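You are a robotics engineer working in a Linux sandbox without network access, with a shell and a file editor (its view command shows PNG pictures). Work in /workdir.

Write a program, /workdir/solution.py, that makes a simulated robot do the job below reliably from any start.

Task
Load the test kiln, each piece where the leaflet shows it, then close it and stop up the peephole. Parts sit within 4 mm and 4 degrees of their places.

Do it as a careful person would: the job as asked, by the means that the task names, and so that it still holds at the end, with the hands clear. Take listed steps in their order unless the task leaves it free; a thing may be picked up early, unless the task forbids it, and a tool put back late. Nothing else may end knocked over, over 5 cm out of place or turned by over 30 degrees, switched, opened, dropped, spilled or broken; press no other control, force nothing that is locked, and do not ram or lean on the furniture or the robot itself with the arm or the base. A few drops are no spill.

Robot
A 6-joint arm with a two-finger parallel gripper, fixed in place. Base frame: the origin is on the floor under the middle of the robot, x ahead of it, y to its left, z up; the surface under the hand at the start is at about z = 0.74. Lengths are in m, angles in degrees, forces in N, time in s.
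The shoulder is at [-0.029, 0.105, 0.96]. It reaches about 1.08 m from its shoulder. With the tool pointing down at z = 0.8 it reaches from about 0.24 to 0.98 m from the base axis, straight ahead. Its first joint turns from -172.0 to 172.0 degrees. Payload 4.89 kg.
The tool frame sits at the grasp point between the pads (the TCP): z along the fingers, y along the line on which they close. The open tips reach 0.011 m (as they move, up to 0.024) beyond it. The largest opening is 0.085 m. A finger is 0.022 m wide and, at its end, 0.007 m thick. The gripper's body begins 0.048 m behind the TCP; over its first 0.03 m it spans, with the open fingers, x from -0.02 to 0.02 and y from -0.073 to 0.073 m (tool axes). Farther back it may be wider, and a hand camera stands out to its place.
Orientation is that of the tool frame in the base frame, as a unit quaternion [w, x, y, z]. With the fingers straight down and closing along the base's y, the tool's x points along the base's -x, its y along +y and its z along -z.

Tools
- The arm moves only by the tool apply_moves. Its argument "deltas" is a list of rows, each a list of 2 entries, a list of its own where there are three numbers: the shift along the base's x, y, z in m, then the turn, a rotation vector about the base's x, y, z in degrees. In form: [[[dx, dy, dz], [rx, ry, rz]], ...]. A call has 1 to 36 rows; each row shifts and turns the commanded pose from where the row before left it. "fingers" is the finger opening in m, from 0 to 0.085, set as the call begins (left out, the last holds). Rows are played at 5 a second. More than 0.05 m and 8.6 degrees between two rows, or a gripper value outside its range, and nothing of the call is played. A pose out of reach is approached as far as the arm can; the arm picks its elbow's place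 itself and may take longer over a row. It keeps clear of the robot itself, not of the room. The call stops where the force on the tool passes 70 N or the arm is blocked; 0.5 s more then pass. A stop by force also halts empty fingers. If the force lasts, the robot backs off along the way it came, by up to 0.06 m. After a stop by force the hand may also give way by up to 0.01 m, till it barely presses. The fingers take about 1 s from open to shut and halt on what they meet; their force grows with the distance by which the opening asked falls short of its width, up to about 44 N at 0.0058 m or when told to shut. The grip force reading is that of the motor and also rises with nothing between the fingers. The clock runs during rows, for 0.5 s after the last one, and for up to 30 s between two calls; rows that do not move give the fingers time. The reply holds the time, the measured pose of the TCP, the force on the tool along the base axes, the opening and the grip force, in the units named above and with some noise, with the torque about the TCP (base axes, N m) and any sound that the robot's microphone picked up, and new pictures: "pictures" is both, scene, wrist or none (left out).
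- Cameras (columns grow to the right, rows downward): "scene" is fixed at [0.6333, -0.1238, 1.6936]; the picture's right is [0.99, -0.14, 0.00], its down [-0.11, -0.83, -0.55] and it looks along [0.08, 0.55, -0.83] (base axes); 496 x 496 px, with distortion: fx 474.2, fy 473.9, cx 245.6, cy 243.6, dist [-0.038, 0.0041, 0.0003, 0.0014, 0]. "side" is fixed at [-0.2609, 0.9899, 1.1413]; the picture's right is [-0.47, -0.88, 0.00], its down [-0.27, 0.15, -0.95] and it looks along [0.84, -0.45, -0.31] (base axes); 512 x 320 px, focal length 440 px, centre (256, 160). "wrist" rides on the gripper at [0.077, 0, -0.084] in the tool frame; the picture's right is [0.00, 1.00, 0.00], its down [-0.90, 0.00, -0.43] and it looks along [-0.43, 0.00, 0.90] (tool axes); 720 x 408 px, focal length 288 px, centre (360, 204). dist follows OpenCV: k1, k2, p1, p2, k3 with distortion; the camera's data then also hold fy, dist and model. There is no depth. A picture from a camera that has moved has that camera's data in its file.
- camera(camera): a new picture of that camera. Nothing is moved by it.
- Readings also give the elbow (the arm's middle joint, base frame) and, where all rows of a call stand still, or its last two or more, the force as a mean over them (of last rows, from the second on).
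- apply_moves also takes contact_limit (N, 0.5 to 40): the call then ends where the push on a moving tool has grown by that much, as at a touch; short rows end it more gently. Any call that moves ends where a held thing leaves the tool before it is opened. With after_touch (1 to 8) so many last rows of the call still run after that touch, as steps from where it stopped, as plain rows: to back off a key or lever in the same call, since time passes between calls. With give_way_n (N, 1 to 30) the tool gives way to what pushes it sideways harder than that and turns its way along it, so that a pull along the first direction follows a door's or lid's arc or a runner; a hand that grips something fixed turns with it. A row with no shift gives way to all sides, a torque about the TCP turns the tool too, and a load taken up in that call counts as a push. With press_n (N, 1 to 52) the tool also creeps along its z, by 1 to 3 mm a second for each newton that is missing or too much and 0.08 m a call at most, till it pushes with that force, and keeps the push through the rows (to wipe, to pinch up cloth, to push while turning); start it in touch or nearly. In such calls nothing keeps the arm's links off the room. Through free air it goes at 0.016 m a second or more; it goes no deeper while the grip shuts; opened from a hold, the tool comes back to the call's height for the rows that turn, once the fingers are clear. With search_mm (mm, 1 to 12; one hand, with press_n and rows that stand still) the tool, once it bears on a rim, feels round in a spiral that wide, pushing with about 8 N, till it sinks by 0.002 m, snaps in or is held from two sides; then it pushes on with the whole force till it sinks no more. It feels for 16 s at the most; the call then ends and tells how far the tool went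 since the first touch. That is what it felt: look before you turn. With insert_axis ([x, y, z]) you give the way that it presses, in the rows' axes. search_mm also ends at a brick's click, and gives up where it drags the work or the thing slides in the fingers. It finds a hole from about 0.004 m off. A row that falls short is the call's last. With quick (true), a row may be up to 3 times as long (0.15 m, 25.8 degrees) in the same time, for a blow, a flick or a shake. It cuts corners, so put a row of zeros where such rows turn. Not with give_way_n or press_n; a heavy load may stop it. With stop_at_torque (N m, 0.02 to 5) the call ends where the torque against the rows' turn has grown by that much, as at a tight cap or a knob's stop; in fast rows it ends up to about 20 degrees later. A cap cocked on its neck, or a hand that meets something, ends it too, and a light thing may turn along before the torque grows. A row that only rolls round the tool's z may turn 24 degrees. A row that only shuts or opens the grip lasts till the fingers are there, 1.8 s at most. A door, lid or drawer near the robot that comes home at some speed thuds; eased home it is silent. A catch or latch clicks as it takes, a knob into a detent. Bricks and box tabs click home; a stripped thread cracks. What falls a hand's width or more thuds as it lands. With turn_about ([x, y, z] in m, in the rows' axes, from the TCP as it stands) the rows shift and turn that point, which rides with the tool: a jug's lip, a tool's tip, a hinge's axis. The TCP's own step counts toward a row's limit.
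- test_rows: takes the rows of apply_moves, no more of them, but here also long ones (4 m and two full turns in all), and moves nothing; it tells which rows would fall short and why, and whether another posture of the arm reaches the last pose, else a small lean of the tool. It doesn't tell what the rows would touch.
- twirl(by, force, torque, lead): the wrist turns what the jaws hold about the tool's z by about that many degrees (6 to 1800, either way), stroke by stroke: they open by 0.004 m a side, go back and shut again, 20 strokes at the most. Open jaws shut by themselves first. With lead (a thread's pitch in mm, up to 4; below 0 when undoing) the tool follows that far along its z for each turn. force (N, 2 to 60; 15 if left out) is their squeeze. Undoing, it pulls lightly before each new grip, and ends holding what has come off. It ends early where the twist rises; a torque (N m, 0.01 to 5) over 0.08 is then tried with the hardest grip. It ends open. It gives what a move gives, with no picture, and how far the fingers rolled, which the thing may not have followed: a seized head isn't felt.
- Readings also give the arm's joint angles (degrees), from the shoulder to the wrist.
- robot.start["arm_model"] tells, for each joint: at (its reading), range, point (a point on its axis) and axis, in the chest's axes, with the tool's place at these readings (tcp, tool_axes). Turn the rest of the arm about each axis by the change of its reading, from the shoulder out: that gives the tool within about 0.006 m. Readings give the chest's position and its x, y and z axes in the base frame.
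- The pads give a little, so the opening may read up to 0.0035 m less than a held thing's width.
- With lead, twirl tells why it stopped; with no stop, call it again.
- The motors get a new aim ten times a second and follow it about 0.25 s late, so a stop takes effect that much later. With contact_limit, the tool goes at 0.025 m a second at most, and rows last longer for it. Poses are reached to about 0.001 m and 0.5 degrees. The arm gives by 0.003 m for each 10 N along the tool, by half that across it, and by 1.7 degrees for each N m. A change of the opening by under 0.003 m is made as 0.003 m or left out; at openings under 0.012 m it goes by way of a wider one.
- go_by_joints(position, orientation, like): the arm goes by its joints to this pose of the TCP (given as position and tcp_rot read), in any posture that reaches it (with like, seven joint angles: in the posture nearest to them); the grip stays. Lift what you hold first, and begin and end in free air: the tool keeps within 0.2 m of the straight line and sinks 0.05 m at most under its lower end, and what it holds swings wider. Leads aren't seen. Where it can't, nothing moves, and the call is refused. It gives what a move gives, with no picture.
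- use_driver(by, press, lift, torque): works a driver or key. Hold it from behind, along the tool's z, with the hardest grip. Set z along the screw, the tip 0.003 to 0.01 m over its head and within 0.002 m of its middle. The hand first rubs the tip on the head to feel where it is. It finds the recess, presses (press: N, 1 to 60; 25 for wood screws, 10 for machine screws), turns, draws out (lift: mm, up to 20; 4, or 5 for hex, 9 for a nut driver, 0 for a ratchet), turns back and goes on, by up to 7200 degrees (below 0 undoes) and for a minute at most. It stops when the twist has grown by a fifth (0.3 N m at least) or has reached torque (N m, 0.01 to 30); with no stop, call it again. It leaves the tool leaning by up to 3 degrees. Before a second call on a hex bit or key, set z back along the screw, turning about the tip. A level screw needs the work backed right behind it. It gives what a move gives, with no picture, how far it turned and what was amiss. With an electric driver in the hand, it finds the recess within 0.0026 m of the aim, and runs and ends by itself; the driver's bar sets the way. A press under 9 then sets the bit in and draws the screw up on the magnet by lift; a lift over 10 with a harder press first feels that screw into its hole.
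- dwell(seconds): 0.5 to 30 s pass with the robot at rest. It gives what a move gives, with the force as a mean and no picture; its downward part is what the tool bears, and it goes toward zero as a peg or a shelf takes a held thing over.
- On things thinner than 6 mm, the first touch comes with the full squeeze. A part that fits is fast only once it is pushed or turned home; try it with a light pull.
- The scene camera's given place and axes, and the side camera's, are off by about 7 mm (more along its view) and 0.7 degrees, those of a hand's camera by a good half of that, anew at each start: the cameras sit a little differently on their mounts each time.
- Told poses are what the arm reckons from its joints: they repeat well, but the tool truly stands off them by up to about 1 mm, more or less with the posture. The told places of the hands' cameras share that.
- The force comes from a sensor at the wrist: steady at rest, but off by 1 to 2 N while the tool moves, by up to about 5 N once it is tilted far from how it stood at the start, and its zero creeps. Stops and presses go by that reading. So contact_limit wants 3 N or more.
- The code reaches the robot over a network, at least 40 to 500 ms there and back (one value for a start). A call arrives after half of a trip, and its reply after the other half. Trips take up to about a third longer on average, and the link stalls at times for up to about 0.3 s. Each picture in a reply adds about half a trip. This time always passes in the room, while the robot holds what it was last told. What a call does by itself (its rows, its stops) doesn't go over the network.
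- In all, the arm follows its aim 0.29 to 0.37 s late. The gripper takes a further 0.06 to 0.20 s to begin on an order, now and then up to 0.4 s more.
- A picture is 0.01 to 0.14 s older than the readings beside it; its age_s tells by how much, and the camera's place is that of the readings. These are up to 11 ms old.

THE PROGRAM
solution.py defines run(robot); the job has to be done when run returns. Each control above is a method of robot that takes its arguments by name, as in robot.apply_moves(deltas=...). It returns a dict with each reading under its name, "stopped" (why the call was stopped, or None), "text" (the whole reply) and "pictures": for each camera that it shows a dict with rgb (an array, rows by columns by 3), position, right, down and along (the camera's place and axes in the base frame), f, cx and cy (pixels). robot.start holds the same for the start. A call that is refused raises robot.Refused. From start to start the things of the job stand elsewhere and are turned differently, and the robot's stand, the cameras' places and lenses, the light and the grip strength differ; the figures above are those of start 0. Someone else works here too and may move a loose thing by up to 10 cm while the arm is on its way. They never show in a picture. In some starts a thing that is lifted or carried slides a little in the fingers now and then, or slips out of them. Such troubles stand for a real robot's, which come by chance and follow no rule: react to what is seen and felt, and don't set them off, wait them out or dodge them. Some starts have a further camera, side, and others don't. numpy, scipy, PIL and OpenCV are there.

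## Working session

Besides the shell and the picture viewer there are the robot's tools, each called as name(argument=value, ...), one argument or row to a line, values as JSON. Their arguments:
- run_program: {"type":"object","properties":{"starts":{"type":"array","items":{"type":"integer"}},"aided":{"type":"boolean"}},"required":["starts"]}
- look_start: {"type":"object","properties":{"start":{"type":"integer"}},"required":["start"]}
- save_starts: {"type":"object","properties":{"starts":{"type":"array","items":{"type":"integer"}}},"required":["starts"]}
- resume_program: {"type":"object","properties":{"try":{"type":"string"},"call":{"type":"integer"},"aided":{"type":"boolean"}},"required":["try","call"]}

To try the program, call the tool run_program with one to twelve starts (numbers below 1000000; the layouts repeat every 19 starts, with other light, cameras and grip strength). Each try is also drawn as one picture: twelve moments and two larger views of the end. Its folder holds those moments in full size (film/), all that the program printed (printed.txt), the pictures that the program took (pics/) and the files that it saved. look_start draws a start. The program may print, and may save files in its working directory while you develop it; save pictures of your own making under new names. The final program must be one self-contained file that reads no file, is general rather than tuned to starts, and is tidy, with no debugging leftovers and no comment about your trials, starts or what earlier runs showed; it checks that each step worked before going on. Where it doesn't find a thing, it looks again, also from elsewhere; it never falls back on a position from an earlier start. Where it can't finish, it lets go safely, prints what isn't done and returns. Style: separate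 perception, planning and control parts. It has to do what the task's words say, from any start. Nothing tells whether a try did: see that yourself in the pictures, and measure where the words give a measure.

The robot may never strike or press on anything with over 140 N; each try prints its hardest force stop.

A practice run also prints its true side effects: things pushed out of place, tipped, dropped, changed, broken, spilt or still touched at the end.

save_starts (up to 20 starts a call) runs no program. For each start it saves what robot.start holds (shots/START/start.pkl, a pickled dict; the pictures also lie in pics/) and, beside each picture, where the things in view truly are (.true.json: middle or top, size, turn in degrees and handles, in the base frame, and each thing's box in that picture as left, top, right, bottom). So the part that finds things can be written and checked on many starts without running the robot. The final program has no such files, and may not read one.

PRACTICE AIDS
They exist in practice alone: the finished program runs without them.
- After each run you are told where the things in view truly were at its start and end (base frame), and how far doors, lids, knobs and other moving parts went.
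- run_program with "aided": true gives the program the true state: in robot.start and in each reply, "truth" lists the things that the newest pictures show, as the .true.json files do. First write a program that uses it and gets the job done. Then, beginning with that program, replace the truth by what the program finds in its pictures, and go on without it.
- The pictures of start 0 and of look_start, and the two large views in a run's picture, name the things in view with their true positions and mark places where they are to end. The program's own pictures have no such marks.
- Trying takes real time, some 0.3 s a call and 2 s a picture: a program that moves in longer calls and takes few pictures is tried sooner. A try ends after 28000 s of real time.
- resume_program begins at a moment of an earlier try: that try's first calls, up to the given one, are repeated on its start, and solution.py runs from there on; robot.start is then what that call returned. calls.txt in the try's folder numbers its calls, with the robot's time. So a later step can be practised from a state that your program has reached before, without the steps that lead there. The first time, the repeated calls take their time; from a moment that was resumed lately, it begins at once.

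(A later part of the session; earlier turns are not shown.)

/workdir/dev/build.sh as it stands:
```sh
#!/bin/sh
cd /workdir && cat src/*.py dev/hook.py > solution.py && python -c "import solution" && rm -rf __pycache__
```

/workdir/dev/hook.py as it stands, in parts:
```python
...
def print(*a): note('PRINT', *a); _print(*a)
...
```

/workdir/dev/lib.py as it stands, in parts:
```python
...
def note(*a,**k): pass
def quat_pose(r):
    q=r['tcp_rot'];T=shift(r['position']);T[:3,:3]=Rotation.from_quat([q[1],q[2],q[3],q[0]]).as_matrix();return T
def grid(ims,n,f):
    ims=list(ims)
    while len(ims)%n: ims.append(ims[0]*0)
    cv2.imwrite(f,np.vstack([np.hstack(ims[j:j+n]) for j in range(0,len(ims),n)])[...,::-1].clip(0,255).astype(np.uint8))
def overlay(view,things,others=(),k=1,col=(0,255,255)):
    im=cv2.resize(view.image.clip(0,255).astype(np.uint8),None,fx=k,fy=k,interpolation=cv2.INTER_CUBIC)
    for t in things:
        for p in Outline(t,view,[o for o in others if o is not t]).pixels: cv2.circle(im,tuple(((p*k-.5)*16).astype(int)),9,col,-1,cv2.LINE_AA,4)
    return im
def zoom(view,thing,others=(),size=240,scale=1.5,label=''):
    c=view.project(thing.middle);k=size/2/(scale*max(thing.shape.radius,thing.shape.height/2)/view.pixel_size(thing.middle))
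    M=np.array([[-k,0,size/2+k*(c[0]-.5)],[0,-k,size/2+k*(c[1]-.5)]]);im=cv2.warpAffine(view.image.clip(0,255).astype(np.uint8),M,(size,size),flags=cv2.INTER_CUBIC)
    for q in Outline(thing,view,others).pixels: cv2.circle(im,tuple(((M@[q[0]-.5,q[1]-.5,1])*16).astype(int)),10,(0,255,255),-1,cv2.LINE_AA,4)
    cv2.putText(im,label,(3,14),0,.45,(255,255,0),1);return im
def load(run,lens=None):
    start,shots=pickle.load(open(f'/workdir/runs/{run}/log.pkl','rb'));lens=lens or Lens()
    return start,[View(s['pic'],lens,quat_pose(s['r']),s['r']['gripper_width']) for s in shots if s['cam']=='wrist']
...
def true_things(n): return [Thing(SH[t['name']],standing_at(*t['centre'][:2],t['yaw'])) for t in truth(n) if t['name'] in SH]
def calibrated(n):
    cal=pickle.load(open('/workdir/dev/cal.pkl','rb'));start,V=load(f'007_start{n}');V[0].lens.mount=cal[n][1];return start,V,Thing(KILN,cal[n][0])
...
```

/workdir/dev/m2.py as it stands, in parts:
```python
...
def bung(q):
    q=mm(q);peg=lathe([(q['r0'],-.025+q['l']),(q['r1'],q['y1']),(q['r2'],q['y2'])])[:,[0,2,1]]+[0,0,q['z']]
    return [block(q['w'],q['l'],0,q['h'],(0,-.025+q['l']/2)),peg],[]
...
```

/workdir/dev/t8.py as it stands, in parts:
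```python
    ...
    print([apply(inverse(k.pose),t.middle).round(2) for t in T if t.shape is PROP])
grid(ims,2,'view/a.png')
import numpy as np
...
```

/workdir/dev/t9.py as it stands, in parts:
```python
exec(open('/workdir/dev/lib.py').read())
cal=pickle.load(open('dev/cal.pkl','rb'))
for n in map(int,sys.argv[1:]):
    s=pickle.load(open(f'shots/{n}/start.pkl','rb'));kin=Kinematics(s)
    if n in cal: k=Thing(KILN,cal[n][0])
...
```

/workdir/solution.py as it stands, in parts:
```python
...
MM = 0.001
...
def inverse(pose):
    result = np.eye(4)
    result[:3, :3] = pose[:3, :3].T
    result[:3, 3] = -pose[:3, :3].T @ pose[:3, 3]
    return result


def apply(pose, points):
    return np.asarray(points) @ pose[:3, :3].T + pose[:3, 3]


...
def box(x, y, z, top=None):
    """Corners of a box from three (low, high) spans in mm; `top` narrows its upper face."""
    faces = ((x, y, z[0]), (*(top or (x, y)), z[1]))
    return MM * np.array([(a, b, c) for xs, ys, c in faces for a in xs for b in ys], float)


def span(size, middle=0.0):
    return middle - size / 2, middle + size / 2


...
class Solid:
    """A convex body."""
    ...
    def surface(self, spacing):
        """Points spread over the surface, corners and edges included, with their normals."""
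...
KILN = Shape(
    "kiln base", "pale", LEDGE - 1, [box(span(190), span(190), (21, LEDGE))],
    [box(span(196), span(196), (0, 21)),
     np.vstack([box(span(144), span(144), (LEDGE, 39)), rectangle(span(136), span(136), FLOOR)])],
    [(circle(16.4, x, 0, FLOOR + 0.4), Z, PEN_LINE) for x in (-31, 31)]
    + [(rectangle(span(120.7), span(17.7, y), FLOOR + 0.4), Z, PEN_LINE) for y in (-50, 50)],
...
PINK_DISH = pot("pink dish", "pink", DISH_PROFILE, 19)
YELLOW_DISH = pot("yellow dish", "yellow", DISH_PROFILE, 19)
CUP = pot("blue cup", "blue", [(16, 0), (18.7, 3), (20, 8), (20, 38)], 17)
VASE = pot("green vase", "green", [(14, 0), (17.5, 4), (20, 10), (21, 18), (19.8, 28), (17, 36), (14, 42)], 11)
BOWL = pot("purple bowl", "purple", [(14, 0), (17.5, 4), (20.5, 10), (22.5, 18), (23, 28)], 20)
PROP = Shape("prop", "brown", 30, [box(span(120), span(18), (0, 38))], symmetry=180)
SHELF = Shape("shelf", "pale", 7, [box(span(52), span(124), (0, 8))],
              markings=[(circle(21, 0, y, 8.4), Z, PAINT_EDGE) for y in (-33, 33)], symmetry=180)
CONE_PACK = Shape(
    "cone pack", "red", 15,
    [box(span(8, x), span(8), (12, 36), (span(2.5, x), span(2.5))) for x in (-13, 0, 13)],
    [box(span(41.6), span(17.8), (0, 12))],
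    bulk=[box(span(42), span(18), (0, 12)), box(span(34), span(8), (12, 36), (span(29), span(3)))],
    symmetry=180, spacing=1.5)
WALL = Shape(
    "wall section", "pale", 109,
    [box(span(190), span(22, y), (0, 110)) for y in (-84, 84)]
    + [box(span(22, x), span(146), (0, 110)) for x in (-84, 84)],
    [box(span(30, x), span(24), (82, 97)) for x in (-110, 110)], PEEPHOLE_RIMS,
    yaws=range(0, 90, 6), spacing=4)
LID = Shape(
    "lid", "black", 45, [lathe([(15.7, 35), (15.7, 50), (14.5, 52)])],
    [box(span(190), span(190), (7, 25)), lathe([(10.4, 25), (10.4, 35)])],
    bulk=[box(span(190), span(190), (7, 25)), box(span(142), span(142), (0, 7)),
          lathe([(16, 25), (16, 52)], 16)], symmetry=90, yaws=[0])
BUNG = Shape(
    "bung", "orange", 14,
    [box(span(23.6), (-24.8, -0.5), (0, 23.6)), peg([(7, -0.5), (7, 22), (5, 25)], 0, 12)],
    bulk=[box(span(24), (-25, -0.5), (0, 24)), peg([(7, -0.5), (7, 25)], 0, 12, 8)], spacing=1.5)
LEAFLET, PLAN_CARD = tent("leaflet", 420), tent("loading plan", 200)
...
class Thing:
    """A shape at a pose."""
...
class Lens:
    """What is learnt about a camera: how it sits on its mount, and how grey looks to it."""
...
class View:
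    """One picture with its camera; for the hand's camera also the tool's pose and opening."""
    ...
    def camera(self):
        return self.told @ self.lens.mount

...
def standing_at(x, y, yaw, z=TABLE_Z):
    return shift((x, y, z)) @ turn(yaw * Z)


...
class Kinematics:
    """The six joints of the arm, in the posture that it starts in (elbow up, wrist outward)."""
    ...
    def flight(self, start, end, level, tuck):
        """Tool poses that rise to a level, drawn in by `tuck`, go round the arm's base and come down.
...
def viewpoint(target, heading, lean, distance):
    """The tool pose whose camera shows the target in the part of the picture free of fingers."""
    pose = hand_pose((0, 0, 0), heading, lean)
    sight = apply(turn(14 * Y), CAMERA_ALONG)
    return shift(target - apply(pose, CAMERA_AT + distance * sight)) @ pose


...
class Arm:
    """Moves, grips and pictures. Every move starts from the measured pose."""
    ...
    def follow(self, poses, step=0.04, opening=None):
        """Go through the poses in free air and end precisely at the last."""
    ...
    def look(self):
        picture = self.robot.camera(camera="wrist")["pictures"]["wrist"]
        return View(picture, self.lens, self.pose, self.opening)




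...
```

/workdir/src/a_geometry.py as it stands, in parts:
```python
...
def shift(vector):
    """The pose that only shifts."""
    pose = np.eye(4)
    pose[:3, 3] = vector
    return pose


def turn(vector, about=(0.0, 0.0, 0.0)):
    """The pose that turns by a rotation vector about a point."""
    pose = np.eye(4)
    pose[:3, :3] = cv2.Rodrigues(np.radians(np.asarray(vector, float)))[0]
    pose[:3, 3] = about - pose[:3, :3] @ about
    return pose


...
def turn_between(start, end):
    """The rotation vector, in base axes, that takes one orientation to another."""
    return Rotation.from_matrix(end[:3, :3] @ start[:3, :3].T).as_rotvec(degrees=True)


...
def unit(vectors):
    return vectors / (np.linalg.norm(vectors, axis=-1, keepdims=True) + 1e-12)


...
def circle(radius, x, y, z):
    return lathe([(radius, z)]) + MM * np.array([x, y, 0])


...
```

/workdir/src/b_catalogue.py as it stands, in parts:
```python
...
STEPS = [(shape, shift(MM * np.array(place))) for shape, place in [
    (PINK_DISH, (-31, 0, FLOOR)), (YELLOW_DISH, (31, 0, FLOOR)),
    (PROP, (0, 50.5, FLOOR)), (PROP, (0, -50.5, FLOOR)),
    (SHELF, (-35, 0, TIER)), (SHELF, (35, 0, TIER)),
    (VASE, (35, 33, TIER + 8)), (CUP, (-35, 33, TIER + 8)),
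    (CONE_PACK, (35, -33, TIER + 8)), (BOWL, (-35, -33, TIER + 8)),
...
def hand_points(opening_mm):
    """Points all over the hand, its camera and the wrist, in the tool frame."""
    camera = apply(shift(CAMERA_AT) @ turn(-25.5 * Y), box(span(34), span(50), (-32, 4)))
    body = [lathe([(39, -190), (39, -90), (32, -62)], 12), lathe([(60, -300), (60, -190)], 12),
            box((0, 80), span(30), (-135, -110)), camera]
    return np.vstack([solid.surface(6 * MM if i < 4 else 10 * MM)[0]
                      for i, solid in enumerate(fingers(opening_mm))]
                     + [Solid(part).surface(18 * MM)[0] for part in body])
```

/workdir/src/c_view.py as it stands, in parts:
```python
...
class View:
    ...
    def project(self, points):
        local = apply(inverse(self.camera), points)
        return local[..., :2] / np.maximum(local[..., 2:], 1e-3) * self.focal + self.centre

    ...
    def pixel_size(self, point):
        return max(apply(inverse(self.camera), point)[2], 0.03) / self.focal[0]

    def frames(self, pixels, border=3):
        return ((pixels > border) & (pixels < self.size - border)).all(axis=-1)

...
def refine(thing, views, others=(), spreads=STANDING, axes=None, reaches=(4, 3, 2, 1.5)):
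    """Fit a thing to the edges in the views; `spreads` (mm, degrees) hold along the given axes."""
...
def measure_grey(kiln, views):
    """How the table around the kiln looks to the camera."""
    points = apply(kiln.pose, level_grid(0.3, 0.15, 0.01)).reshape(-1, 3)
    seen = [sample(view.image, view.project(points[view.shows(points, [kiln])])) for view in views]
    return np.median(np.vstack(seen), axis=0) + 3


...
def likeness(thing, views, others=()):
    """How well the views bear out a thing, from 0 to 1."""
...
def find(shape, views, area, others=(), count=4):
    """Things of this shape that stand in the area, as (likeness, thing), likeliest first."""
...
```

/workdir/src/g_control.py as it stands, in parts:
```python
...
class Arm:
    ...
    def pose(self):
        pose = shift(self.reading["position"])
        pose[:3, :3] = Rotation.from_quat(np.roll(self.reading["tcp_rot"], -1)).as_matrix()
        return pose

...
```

View /workdir/runs/008_start5/film.png

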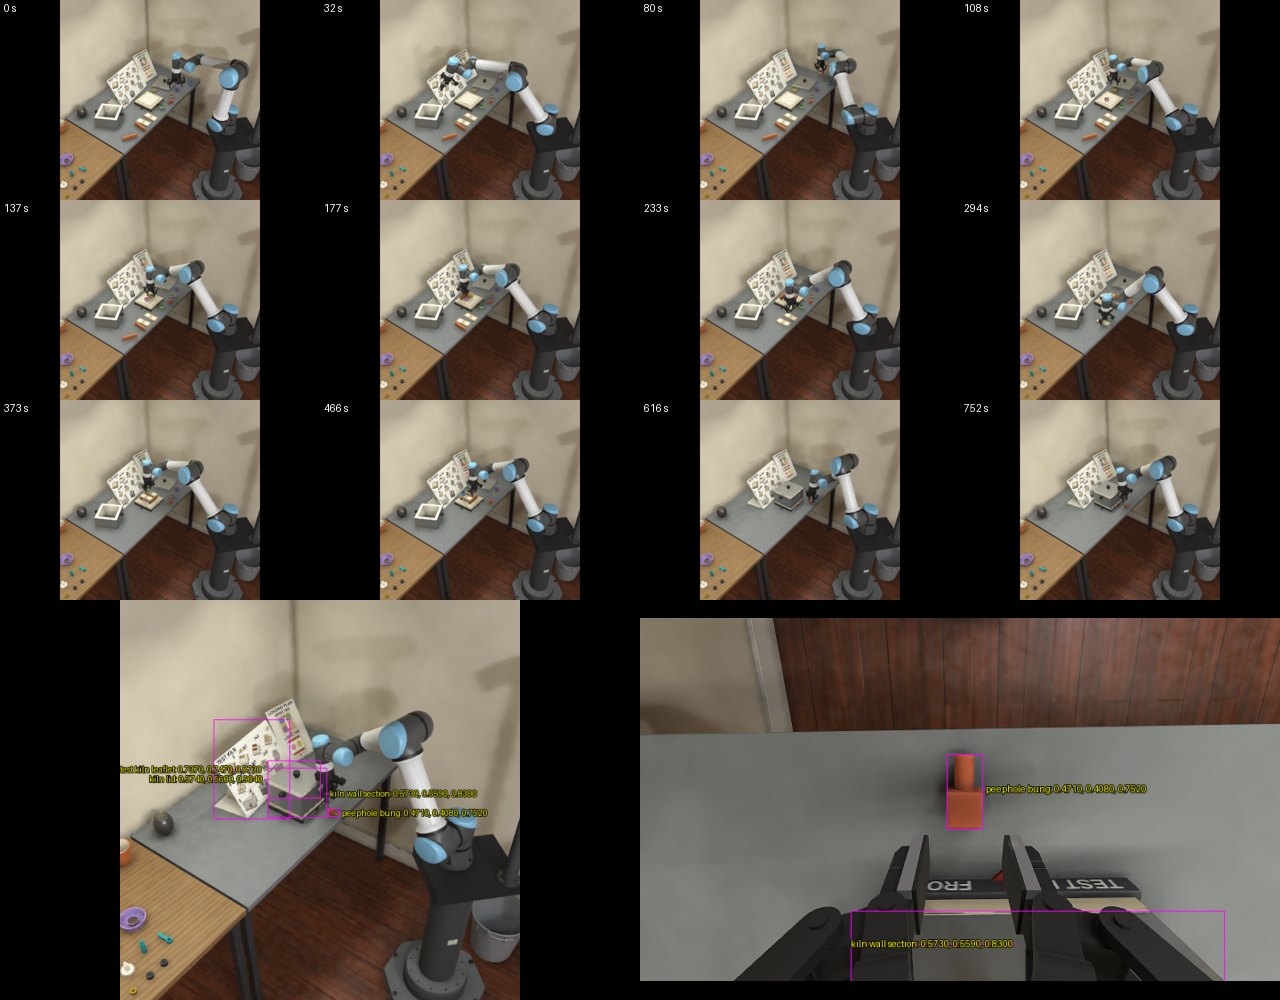

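```bash
cd /workdir
ls runs/008_start5/pics/*wrist.png | wc -l; cat >> dev/lib.py <<'E'
NAMES={s.name:s for s in (KILN,PINK_DISH,YELLOW_DISH,CUP,VASE,BOWL,PROP,SHELF,CONE_PACK,WALL,LID,BUNG,LEAFLET,PLAN_CARD)}
class Run:
    def __init__(s,run):
        s.dir=glob.glob(f'/workdir/runs/*{run}')[0];s.__dict__.update(pickle.load(open(s.dir+'/log.pkl','rb')));s.lens=Lens();s.lens.mount=s.mount;s.lens.grey=s.grey
        s.files=sorted(glob.glob(s.dir+'/pics/*_wrist.png'),key=lambda f:int(f.split('/')[-1].split('_')[0]))[1:]
        s.shots=[x for x in s.shots if x['cam']=='wrist']
        sc=[n[4] for n in s.notes if n[4]];s.scene=[Thing(NAMES[a],p) for a,p in sc[0]] if sc else None
    def view(s,i):
        sh=s.shots[i];return View({**sh['pic'],'rgb':cv2.imread(s.files[i])[...,::-1]},s.lens,quat_pose(sh['r']),sh['r']['gripper_width'])
    def things(s,i): return [Thing(NAMES[n[3][0]],n[3][1]) for n in s.notes if n[1]==i and n[3]]
E
cat > dev/show.py <<'E'
exec(open('/workdir/dev/lib.py').read())
R=Run(sys.argv[1]);ims=[];z=sys.argv[2]=='z'
for i in map(int,sys.argv[2+z:]):
    v=R.view(i);T=R.things(i)
    im=zoom(v,T[-1],size=360,scale=1.7) if z else overlay(v,T[-1:]);cv2.putText(im,str(i),(5,20),0,.7,(255,255,0),2);ims.append(im)
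grid(ims,4 if z else 2,'view/a.png')
E
python dev/show.py 008_start5 68 69 70 71 72 76; python - <<'E'
exec(open('/workdir/dev/lib.py').read())
R=Run('008_start5');k=R.scene[0]
for n,name,kw,r in R.calls:
    if (283<=n<=302 or 313<=n<=318) and name!='camera': print(n,{a:b for a,b in kw.items() if a!='deltas'},len(kw['deltas']),(apply(inverse(k.pose),r['position'])/MM).round(1),r['wrist_force'],r['wrist_torque'],r['stopped'])
print(R.calls[315][3]['text'])
for i in (68,69,70,72):
    t=R.things(i)[-1];print(i,((inverse(k.pose)@t.pose)[:3,3]/MM).round(1))
E
```

```text
87
284 {} 1 [  36.7 -158.7  125.3] [-0.1, 0.6, -0.9] [-0.05, -0.03, 0.03] None
285 {'contact_limit': 5} 17 [  36.3 -113.3  124.8] [-1.6, 0.1, -1.0] [-0.04, -0.09, 0.05] stopped in row 17: the force on the tool changed by as much as was asked; the commanded pose now lies on the row's line, as far along as the tool got
286 {'fingers': 0.031} 4 [  36.3 -113.4  124.8] [-0.5, 0.2, -0.6] [-0.02, -0.1, 0.01] None
287 {} 5 [  35.9 -158.9  125.7] [-0.4, 0.3, -0.4] [-0.02, -0.08, 0.0] None
288 {'fingers': 0.085} 4 [  35.8 -158.8  125.9] [-0.3, 0.2, -0.2] [0.0, -0.05, 0.0] None
290 {'fingers': 0.036000000000000004} 1 [  36.  -163.2  124.1] [-0.2, 0.3, -0.4] [-0.02, -0.05, 0.02] None
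292 {} 1 [  36.5 -159.3  123.3] [-0.4, 0.0, -0.3] [0.03, -0.07, 0.02] None
293 {'contact_limit': 6} 14 [  36.6 -115.   123.5] [-0.6, 0.0, -0.5] [0.02, -0.08, 0.02] None
294 {'fingers': 0.016} 4 [  36.6 -115.1  123.6] [-0.7, 0.2, 0.0] [-0.02, -0.08, 0.02] None
296 {} 5 [  36.5 -159.3  123.3] [0.0, 0.6, -0.1] [-0.05, 0.0, 0.02] None
297 {} 1 [  36.  -159.1  124.7] [-0.3, 0.4, -0.3] [-0.03, -0.04, 0.02] None
299 {} 1 [  35.8 -158.1  122.9] [-0.3, 0.5, -0.4] [-0.06, -0.05, 0.0] None
300 {} 1 [  35.9 -156.5  122.7] [-1.0, 0.4, -0.5] [-0.05, -0.16, 0.0] None
301 {} 1 [  36.6 -157.2  123.6] [-0.4, 0.4, -0.3] [-0.05, -0.07, 0.02] None
302 {'contact_limit': 5} 17 [  36.3 -136.   123.8] [-0.9, 0.4, 1.4] [0.01, -0.12, 0.02] stopped in row 7: the force on the tool changed by as much as was asked; the commanded pose now lies on the row's line, as far along as the tool got
314 {} 1 [  35.2 -159.5   99. ] [-0.7, 0.5, -0.4] [-0.04, -0.09, 0.01] None
315 {} 1 [  34.1 -158.1   97.1] [-1.0, 0.1, -0.3] [-0.01, -0.14, 0.03] None
316 {} 1 [  35.1 -158.9   98.4] [-0.3, 0.0, -0.7] [0.01, -0.02, 0.02] None
317 {'contact_limit': 6} 19 [  35.  -158.7   90.5] [-0.7, 0.0, -0.2] [0.02, -0.06, 0.0] stopped in row 4: the force on the tool changed by as much as was asked; the commanded pose now lies on the row's line, as far along as the tool got
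318 {} 2 [  35.2 -159.2   98. ] [-0.6, -0.3, -1.2] [0.04, -0.05, -0.02] None
t: 685.5
position: [0.4847, 0.422, 0.8375]
tcp_rot: [-0.082, -0.376, 0.922, -0.031]
wrist_force: [-0.3, 0.0, -0.7]
wrist_torque: [0.01, -0.02, 0.02]
gripper_width: 0.036
finger_force: 0.2
joint angles: [32.6, 30.3, 0.0, 96.4, 116.7, 91.8, -11.6]
elbow: [0.2369, 0.1211, 1.3271]
joints allow a turn about the tool's z of: [180.0, -160.0]
chest position: [0.0001, 0.0002, 0.96]
chest axes: [[1.0, 0.0, 0.0], [0.0, 1.0, 0.0], [0.0, 0.0, 1.0]]
68 [  35.3 -139.6   96.3]
69 [ 36.  -98.7  96.5]
70 [ 36.1 -94.8  96.1]
72 [  35.8 -140.6   99.2]
```

View /workdir/view/a.png

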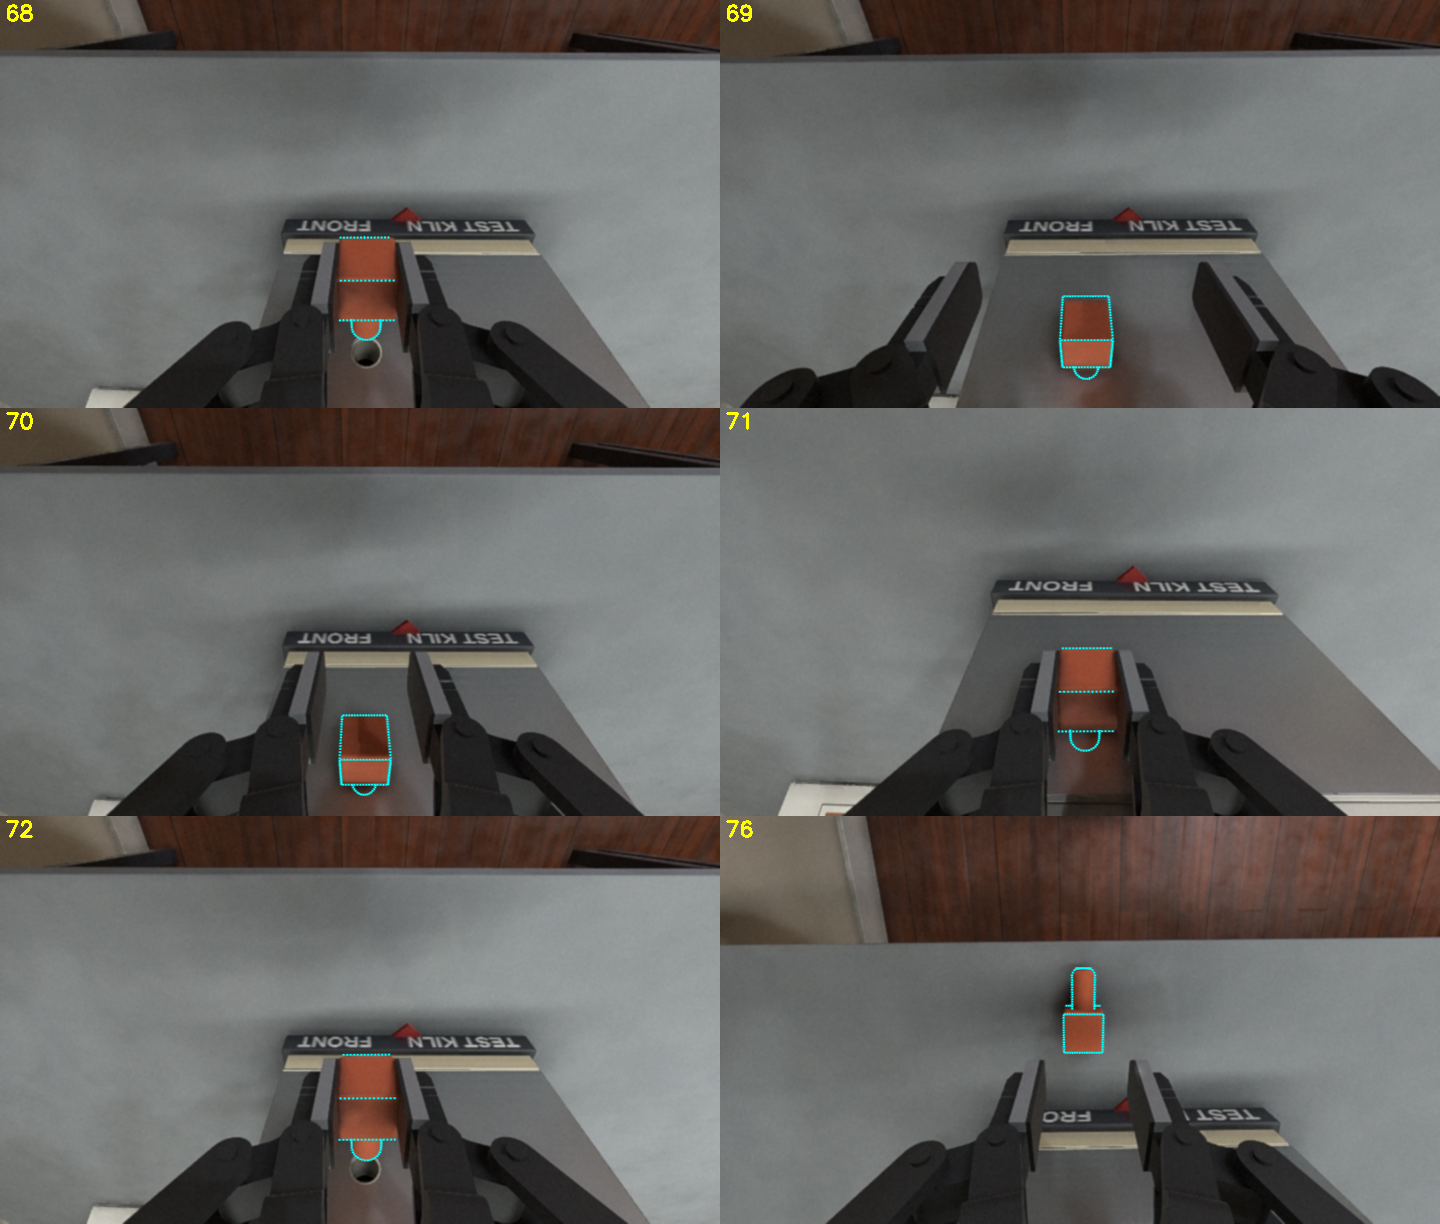

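```bash
cd /workdir && python - <<'E'
exec(open('/workdir/dev/lib.py').read())
R=Run('008_start5');k=R.scene[0]
for n,name,kw,r in R.calls:
    if n>318 and 'contact_limit' in kw: print(n,(apply(inverse(k.pose),r['position'])/MM).round(1),r['wrist_force'],r['stopped'][:20],r['t'])
cmd=quat_pose(R.start)
for n,name,kw,r in R.calls[:110]:
    if name=='camera': continue
    for d,w in kw['deltas']: cmd=shift(d)@turn(w,cmd[:3,3])@cmd
    P=quat_pose(r)
    if r['stopped']: cmd=P.copy()
    print(n,len(kw['deltas']),'stop' if r['stopped'] else '',kw.get('contact_limit',''),(np.sum(kw['deltas'],0)[0]/MM).round(1),'err',((P-cmd)[:3,3]/MM).round(1),turn_between(cmd,P).round(2),r['t'])
    if n>60: break
E
ls runs/008_start5/film | tail -3
```

```text
327 [  34.4 -158.8   90.3] [-0.9, -0.5, -0.2] stopped in row 4: th 705.9
340 [  34.6 -159.2   90.3] [-1.2, -0.1, 0.4] stopped in row 4: th 727.9
352 [  34.8 -158.4   90.5] [-1.1, -0.3, 0.2] stopped in row 4: th 748.4
1 8   [185.1 177.9   1.6] err [ 0.  -0.3 -0.1] [ 0.04 -0.11 -0.18] 3.3
3 23   [  30.1  -42.1 -109.2] err [ 0.5  0.  -0. ] [-0.15  0.02  0.16] 10.3
5 12   [19.4 62.3 12. ] err [-0.1  0.3  0.4] [0.15 0.06 0.06] 14.2
7 20   [-26.9  27.   -0.4] err [ 0.6 -0.5 -0.1] [ 0.24  0.23 -0.06] 19.8
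8 1   [-0.7  0.7  0.6] err [ 0.1 -0.3  0.3] [ 0.04 -0.06 -0.28] 21.0
9 1   [ 0.4 -0.2 -0.4] err [-0.2 -0.1  0.7] [ 0.01  0.1  -0.08] 22.2
11 12   [-62.2 -20.4 -12.5] err [-0.1 -0.2  0.7] [-0.08 -0.01 -0.15] 26.1
13 23   [-106.8  205.9  132.6] err [-0.  -0.2  0.6] [ 0.08 -0.08 -0.04] 32.4
15 8   [-234.5  -55.    -7.8] err [-0.1 -0.4  0.5] [ 0.01  0.03 -0.16] 35.7
17 12   [ 2.748e+02 -2.907e+02  1.000e-01] err [-0.1  0.   0.3] [ 0.11  0.1  -0.28] 39.5
19 12   [ 2.889e+02 -2.772e+02  2.000e-01] err [-0.4 -0.1 -0.1] [ 0.06  0.23 -0.41] 43.4
21 7   [ 63.9 198.8   8.2] err [-0.2 -0.1  0.4] [-0.18  0.16 -0.09] 46.4
22 1   [-0.2 -0.1 -0.5] err [-0.3 -0.1  0.2] [-0.03 -0.04  0.11] 47.6
24 9   [-192.4  237.     2.9] err [-0.3 -0.1  0.5] [-0.01  0.01 -0.2 ] 51.0
26 20   [ 316.3 -400.2 -238.4] err [-0.2 -0.7  0.2] [ 0.08  0.13 -0.11] 68.5
28 1   [-0.1  0.1  0.2] err [-0.3 -0.6 -0.1] [ 0.21  0.22 -0.04] 70.4
29 19  6 [  0.   -0.  -69.7] err [ 0.1 -0.7 -0. ] [ 0.23 -0.14  0.04] 75.2
30 4   [0. 0. 0.] err [ 0.1 -0.7  0.3] [ 0.23 -0.14  0.04] 77.4
32 6   [-0.4  0.1 69.6] err [-0.2 -0.3 -0.1] [-0.21 -0.02  0.11] 80.4
33 1   [ 0.2 -0.3  0.4] err [-0.1 -0.   0.3] [ 0.26 -0.03 -0.18] 81.5
34 1   [-0.1 -0.3 -0.4] err [-0.4 -0.3  0.5] [ 0.15 -0.    0.04] 82.8
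35 22   [-360.6  400.4   41.9] err [-0.4  0.4  0.2] [-0.07  0.1  -0.21] 88.3
37 1   [ 0.3 -0.5  0.7] err [-0.9  0.5 -0.1] [ 0.08  0.02 -0.05] 90.3
38 23 stop 5 [  0.5  -0.1 -73.7] err [0. 0. 0.] [0. 0. 0.] 95.5
39 4   [0. 0. 0.] err [-0.1  0.   0. ] [0. 0. 0.] 97.5
40 6   [ 0.2  0.5 68.8] err [-0.1 -0.3  0. ] [-0.19  0.15 -0.35] 99.7
41 1   [-0.   0.3 -0. ] err [-0.  -0.6  0. ] [ 0.02  0.22 -0.19] 101.0
42 4   [0. 0. 0.] err [0.1 0.4 0. ] [ 0.02  0.22 -0.19] 103.3
44 13   [185.7 -96.5 -42.8] err [ 0.   0.3 -0.3] [ 0.05  0.32 -0.27] 108.0
46 1   [-0.  -0.1  0.3] err [-0.2  0.4 -0.6] [-0.26  0.52 -0.35] 109.8
47 19  6 [  0.3  -0.1 -69.7] err [-0.1  0.3 -0.3] [-0.32  0.3  -0.31] 114.6
48 4   [0. 0. 0.] err [-0.2  0.3 -0.1] [-0.32  0.3  -0.31] 116.8
50 6   [-0.   0.1 69.5] err [-0.2  0.2 -0. ] [-0.18  0.38 -0.39] 119.8
51 9   [-142.1   52.1   42.4] err [-0.1 -0.3 -0.8] [ 0.05  0.33 -0.2 ] 122.8
52 1   [-0.1  0.5  0.8] err [ 0.3  0.2 -0.1] [-0.23  0.17 -0.13] 124.1
53 1   [-0.4 -0.5 -0.7] err [-0.6  0.5 -0.1] [-0.15  0.03 -0.05] 125.3
55 1   [ 1.3 -0.1  0.3] err [ 0.2  0.6 -0.1] [ 0.06 -0.02  0.02] 127.3
56 1   [-0.8 -0.1 -0. ] err [-0.1  0.1 -0.3] [-0.21 -0.06 -0.37] 128.6
57 1   [0.3 0.5 0.3] err [-0.1  0.1 -0.1] [ 0.04  0.48 -0.3 ] 129.8
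58 23 stop 5 [ -0.   -0.1 -74.2] err [0. 0. 0.] [0. 0. 0.] 135.2
59 4   [0. 0. 0.] err [0. 0. 0.] [0. 0. 0.] 137.2
60 6   [-0.2 -0.2 69.3] err [ 0.   0.2 -0.1] [-0.37 -0.01  0.08] 139.4
61 4   [0. 0. 0.] err [ 0.   0.2 -0.2] [-0.37 -0.01  0.08] 141.9
09_466s.png
10_616s.png
11_752s.png
```

```bash
cd /workdir && python - <<'E'
exec(open('/workdir/dev/lib.py').read())
ims=[]
for n in range(19):
    s=pickle.load(open(f'shots/{n}/start.pkl','rb'));P=quat_pose(s)
    for cam in ('side','scene'):
        if cam not in s['pictures']: continue
        v=View(s['pictures'][cam],Lens());c=apply(P,(0,0,-.1));px=v.project(c)
        if not v.frames(px,30): continue
        d=unit(v.eye-c)
        if abs(d@P[:3,1])<.6 : continue
        k=230/(.19/v.pixel_size(c));M=np.array([[k,0,230-k*(px[0]-.5)],[0,k,230-k*(px[1]-.5)]]);im=cv2.warpAffine((255*(v.image/255)**.6).astype(np.uint8),M,(460,460),flags=cv2.INTER_CUBIC)
        for q in v.project(apply(P,hand_points(85)))[::3]: cv2.circle(im,tuple((M@[q[0]-.5,q[1]-.5,1]).astype(int)),1,(0,255,255),-1)
        cv2.putText(im,f'{n} {cam} {(d@P[:3,:3]).round(1)}',(3,14),0,.5,(255,0,0),1);ims.append(im)
print(len(ims));grid(ims[:6],3,'view/a.png')
E
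```

```text
7
```

View /workdir/view/a.png

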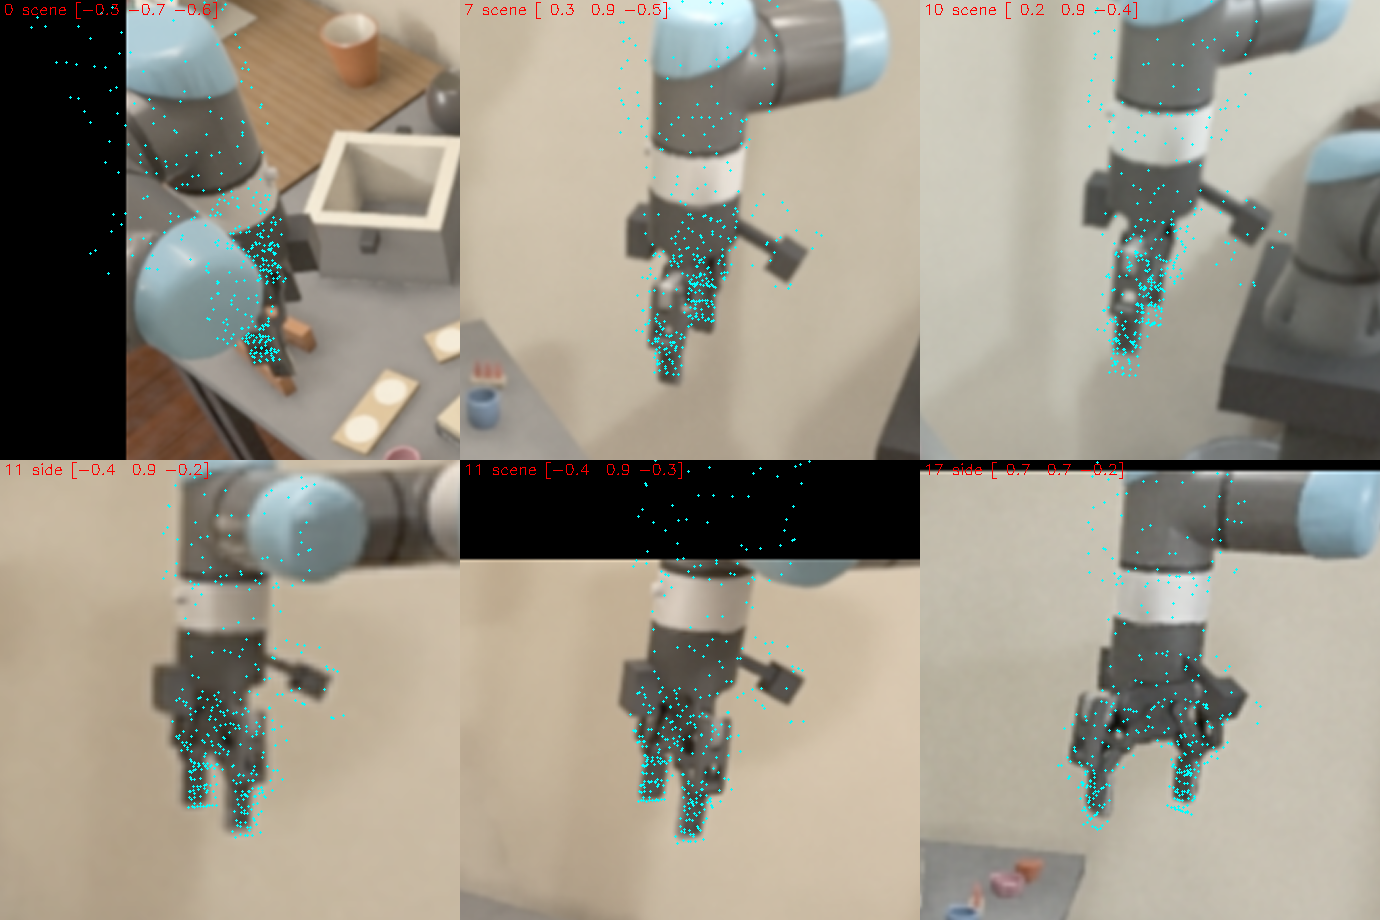

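```bash
cd /workdir && python - <<'E'
s=open('src/b_catalogue.py').read()
s=s.replace("box((0, 80), span(30), (-135, -110)), camera]","box((0, 80), span(30), (-135, -110)), box((-61, -30), span(50), (-130, -80)), camera]")
s=s.replace("Solid(part).surface(18 * MM)[0]","Solid(part).surface(14 * MM)[0]")
open('src/b_catalogue.py','w').write(s)
E
cat > dev/r1.py <<'E'
def run(robot):
    arm=Arm(robot);kin=Kinematics(robot.start);k=standing_at(0.5722,0.5592,-44.98,.7391);b=apply(k,(.036,-.107,.109))
    def show(r):
        for t in r['truth']:
            if 'bung' in t['name'] or 'wall' in t['name']: print(t['name'],(apply(inverse(k),t['centre'])/MM).round(1),t['yaw'],t['tilt'])
    arm.follow([shift(-.03*k[:3,1]+.06*Z)@arm.pose])
    for h,d,l in ((45-60,.2,15),(45+60,.2,15),(45,.2,0)):
        p=viewpoint(b,h,l,d);arm.follow(kin.flight(arm.pose,p,.97,0));arm.look();show(arm.reading)
    robot.dwell(seconds=20);r=robot.camera(camera='wrist');show(r)
E
cat src/*.py dev/r1.py dev/hook.py > solution.py; sed -n 287,290p runs/008_start5/calls.txt
```

```text
287 636.1 s apply_moves
288 638.8 s apply_moves
289 639.1 s camera
290 641.5 s apply_moves
```

resume_program(
  try="008_start5",
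  call=289,
  aided=true,
)

```text
start 5: the program ran to its end; ended at 675 s after 9 calls; force stops 0; side effects: none; picture: runs/009_start5/film.png
truly, at the start (base frame, m): kiln prop middle [0.243, 0.676, 0.759], turned 39.0 degrees; kiln shelf middle [0.308, 0.642, 0.744], turned -41.0 degrees; kiln prop middle [0.139, 0.771, 0.759], turned -77.0 degrees; kiln shelf middle [0.364, 0.571, 0.744], turned -48.0 degrees; pink unfired dish middle [0.912, 0.181, 0.751], turned -148.0 degrees; yellow unfired dish middle [0.737, 0.485, 0.751], turned 144.0 degrees; blue unfired cup middle [0.785, 0.098, 0.759], turned 142.0 degrees; green unfired vase middle [0.458, 0.461, 0.761], turned 72.0 degrees; purple unfired bowl middle [0.71, 0.262, 0.754], turned -26.0 degrees; witness cone pack middle [0.612, 0.334, 0.758], turned -113.0 degrees; kiln wall section middle [0.378, 0.923, 0.795], turned 72.0 degrees; kiln lid middle [0.846, 0.361, 0.766], turned -35.0 degrees; peephole bung middle [0.529, 0.368, 0.752], turned 43.0 degrees
truly, at the end (base frame, m): kiln prop middle [0.537, 0.524, 0.802], turned -45.0 degrees; kiln shelf middle [0.598, 0.534, 0.825], turned -45.0 degrees; kiln prop middle [0.609, 0.595, 0.802], turned 135.0 degrees; kiln shelf middle [0.548, 0.583, 0.825], turned -45.0 degrees; pink unfired dish middle [0.551, 0.581, 0.794], turned -72.0 degrees; yellow unfired dish middle [0.595, 0.537, 0.794], turned 142.0 degrees; blue unfired cup middle [0.571, 0.607, 0.849], turned 109.0 degrees; green unfired vase middle [0.622, 0.558, 0.851], turned 59.0 degrees; purple unfired bowl middle [0.525, 0.562, 0.844], turned 0.0 degrees; witness cone pack middle [0.574, 0.511, 0.848], turned -45.0 degrees; kiln wall section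 middle [0.573, 0.559, 0.83], turned -45.0 degrees; kiln lid middle [0.573, 0.559, 0.904], turned -45.0 degrees; peephole bung middle [0.53, 0.465, 0.848], turned -45.0 degrees; test kiln leaflet middle [0.737, 0.747, 0.873], turned -37.0 degrees
kiln wall section [ 0.7  0.4 90.9] -45.0 0
peephole bung [ 36.7 -96.5 108.9] -45.0 3
kiln wall section [ 0.7  0.4 90.9] -45.0 0
peephole bung [ 36.7 -96.5 108.9] -45.0 3
kiln wall section [ 0.7  0.4 90.9] -45.0 0
peephole bung [ 36.7 -96.5 108.9] -45.0 3
kiln wall section [ 0.7  0.4 90.9] -45.0 0
peephole bung [ 36.7 -96.5 108.9] -45.0 3
```

```bash
cd /workdir && python - <<'E'
exec(open('/workdir/dev/lib.py').read())
R0=Run('008_start5');R=Run('009_start5');R.lens=R0.lens;k=R0.scene[0]
print(len(R.files),len(R.shots));R.files=sorted(glob.glob(R.dir+'/pics/*_wrist.png'))[-4:]
V=[R.view(i) for i in range(3)]+[R0.view(69)]
w=refine(Thing(WALL,k.pose@STEPS[10][1]),V,[Thing(LID,k.pose@STEPS[11][1])]);print('wall',((inverse(k.pose)@w.pose)[:3,3]/MM).round(1))
b=Thing(BUNG,k.pose@STEPS[12][1])
for vs in (V,V[:2],V[3:]):
    f=refine(b,vs,[w],np.array([3,5,1,5,2,3]));print((apply(inverse(k.pose),f.middle)/MM).round(1),(turn_between(k.pose,f.pose)@k.pose[:3,:3]).round(1),likeness(f,vs,[w]))
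f=refine(b,V,[w],np.array([3,5,1,5,2,3]))
grid([zoom(v,f,[w],size=350,scale=1.2) for v in V]+[zoom(v,Thing(VASE,f.pose@shift((0,0,-.009))),[Thing(KILN,shift(v.eye-.01*Z))],size=350,scale=1.45) for v in V],4,'view/a.png')
E
```

```text
4 4
wall [ 1.  -0.1 34.7]
[ 35.9 -95.8 108.9] [ 3.2 -0.5  0. ] 0.757541116897498
[ 36.  -95.8 108.6] [ 2.5 -0.6 -0.3] 0.8133219368593013
[ 36.1 -93.7 108.2] [ 1.6  0.3 -1. ] 0.7393380523461897
```

View /workdir/view/a.png

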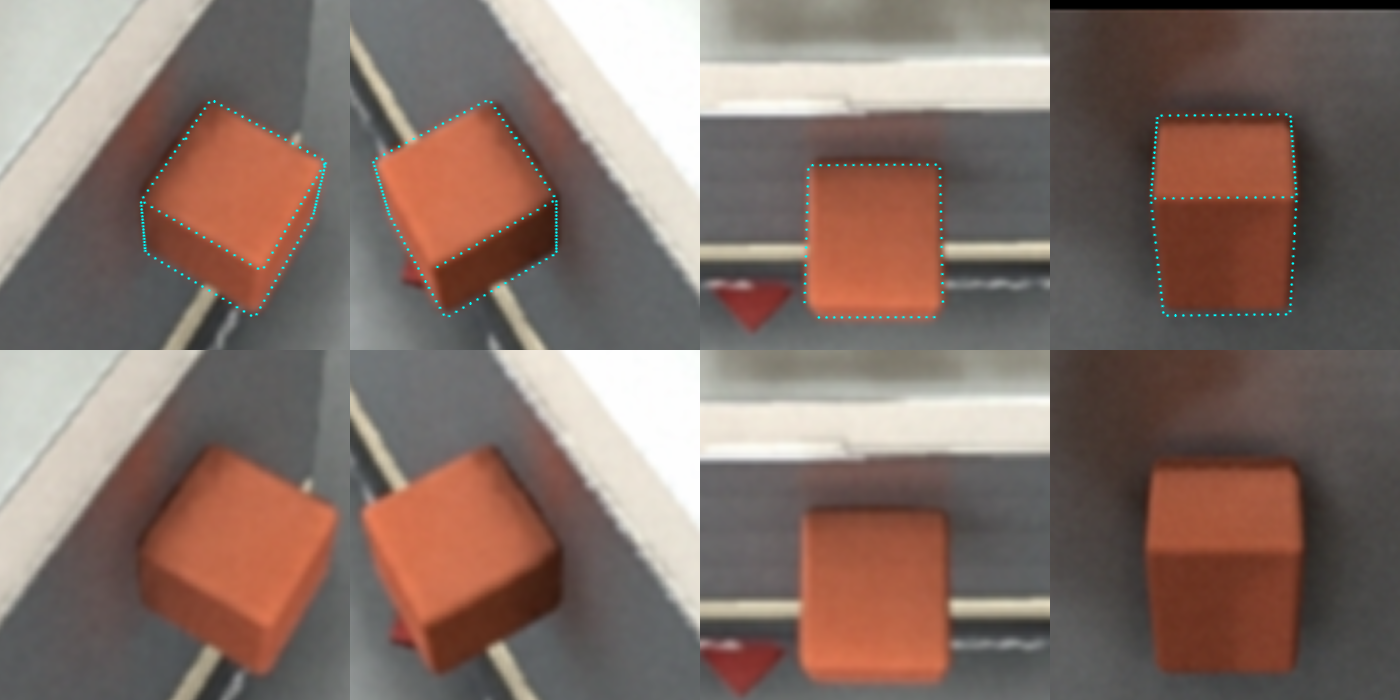

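```bash
cd /workdir && python dev/show.py 008_start5 z 38 39 40 41 54 55 56 57 11 12 46 47 && cp view/a.png view/b.png
```

```text
(no output)
```

View /workdir/view/b.png

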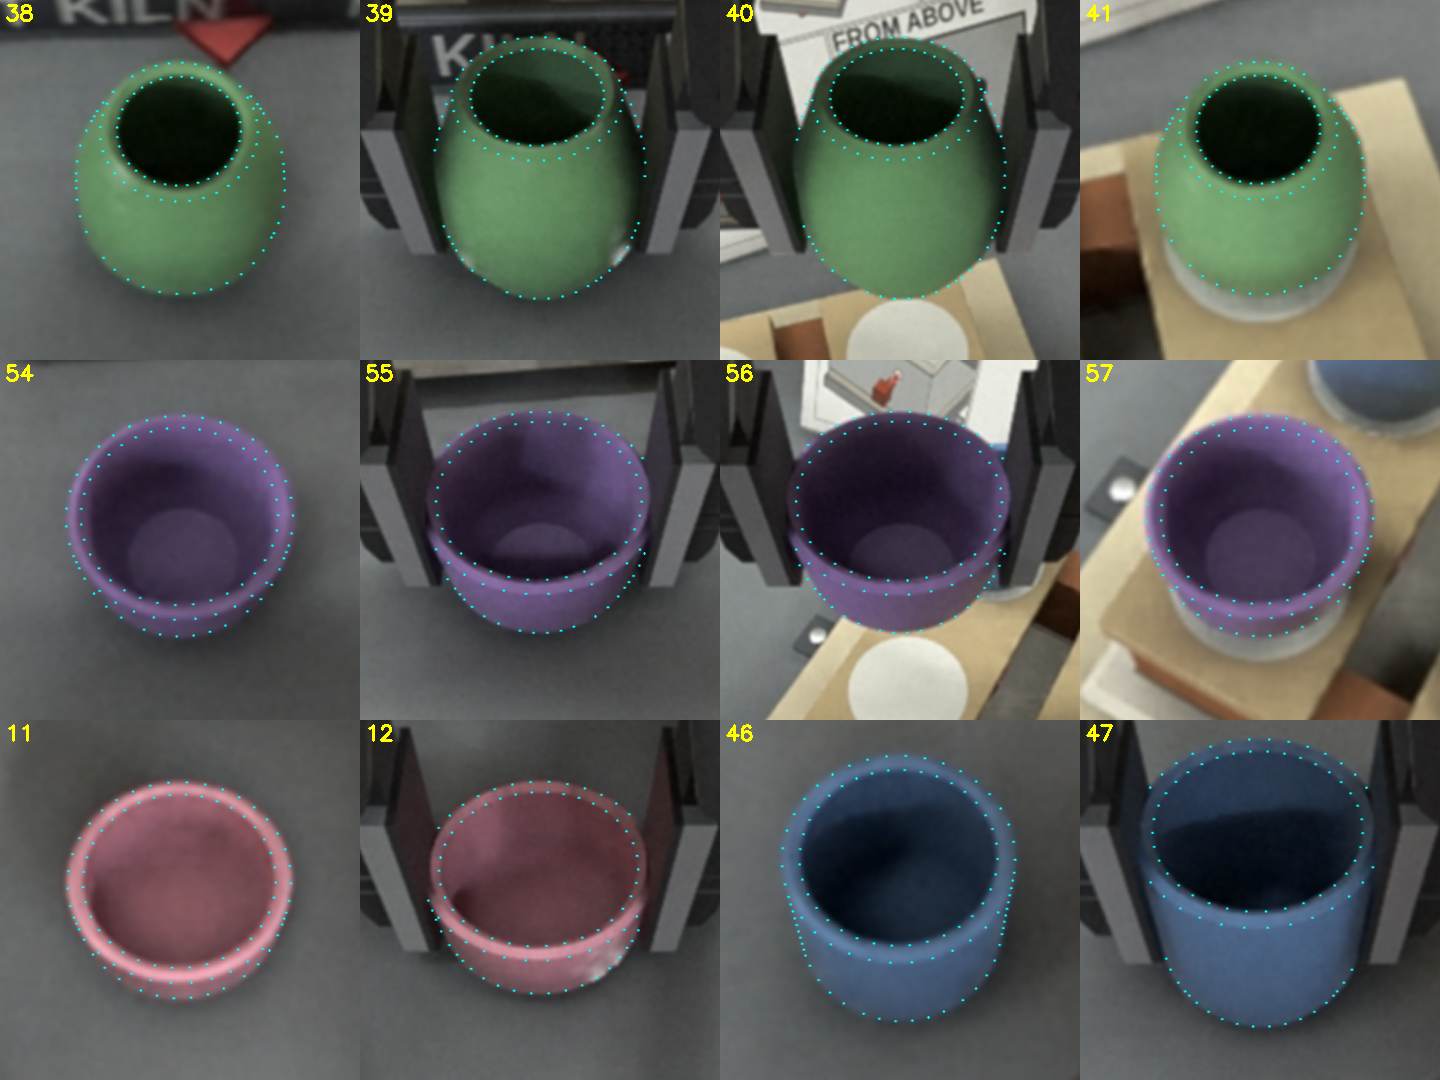

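```bash
cd /workdir && cat >> dev/lib.py <<'E'
def topview(k,things,extra=(),s=700):
    im=np.full((int(.7*s),int(1.3*s),3),255,np.uint8);f=lambda P:np.int32((apply(inverse(k.pose),P)[:,:2]*(1,-1)+(.65,.38))*s)
    for t in things:
        for so in t.shape.bulk: cv2.polylines(im,[cv2.convexHull(f(apply(t.pose,so.corners)))],True,(0,0,0),1,cv2.LINE_AA)
    for P in extra:
        for q in f(P): cv2.circle(im,tuple(map(int,q)),1,(255,0,0),-1)
    return im
E
python - <<'E'
exec(open('/workdir/dev/lib.py').read())
ims=[]
for n in (1,11):
    start,V,k=calibrated(n);T=true_things(n);V[0].lens.grey=measure_grey(k,V[:6])
    C=[]
    for sh in (LEAFLET,PLAN_CARD): C.append(find(sh,V,(k.pose,.75,.5),[k]+T+C)[0][1])
    ims.append(topview(k,[k]+T+C))
grid(ims,1,'view/a.png')
E
```

```text
(no output)
```

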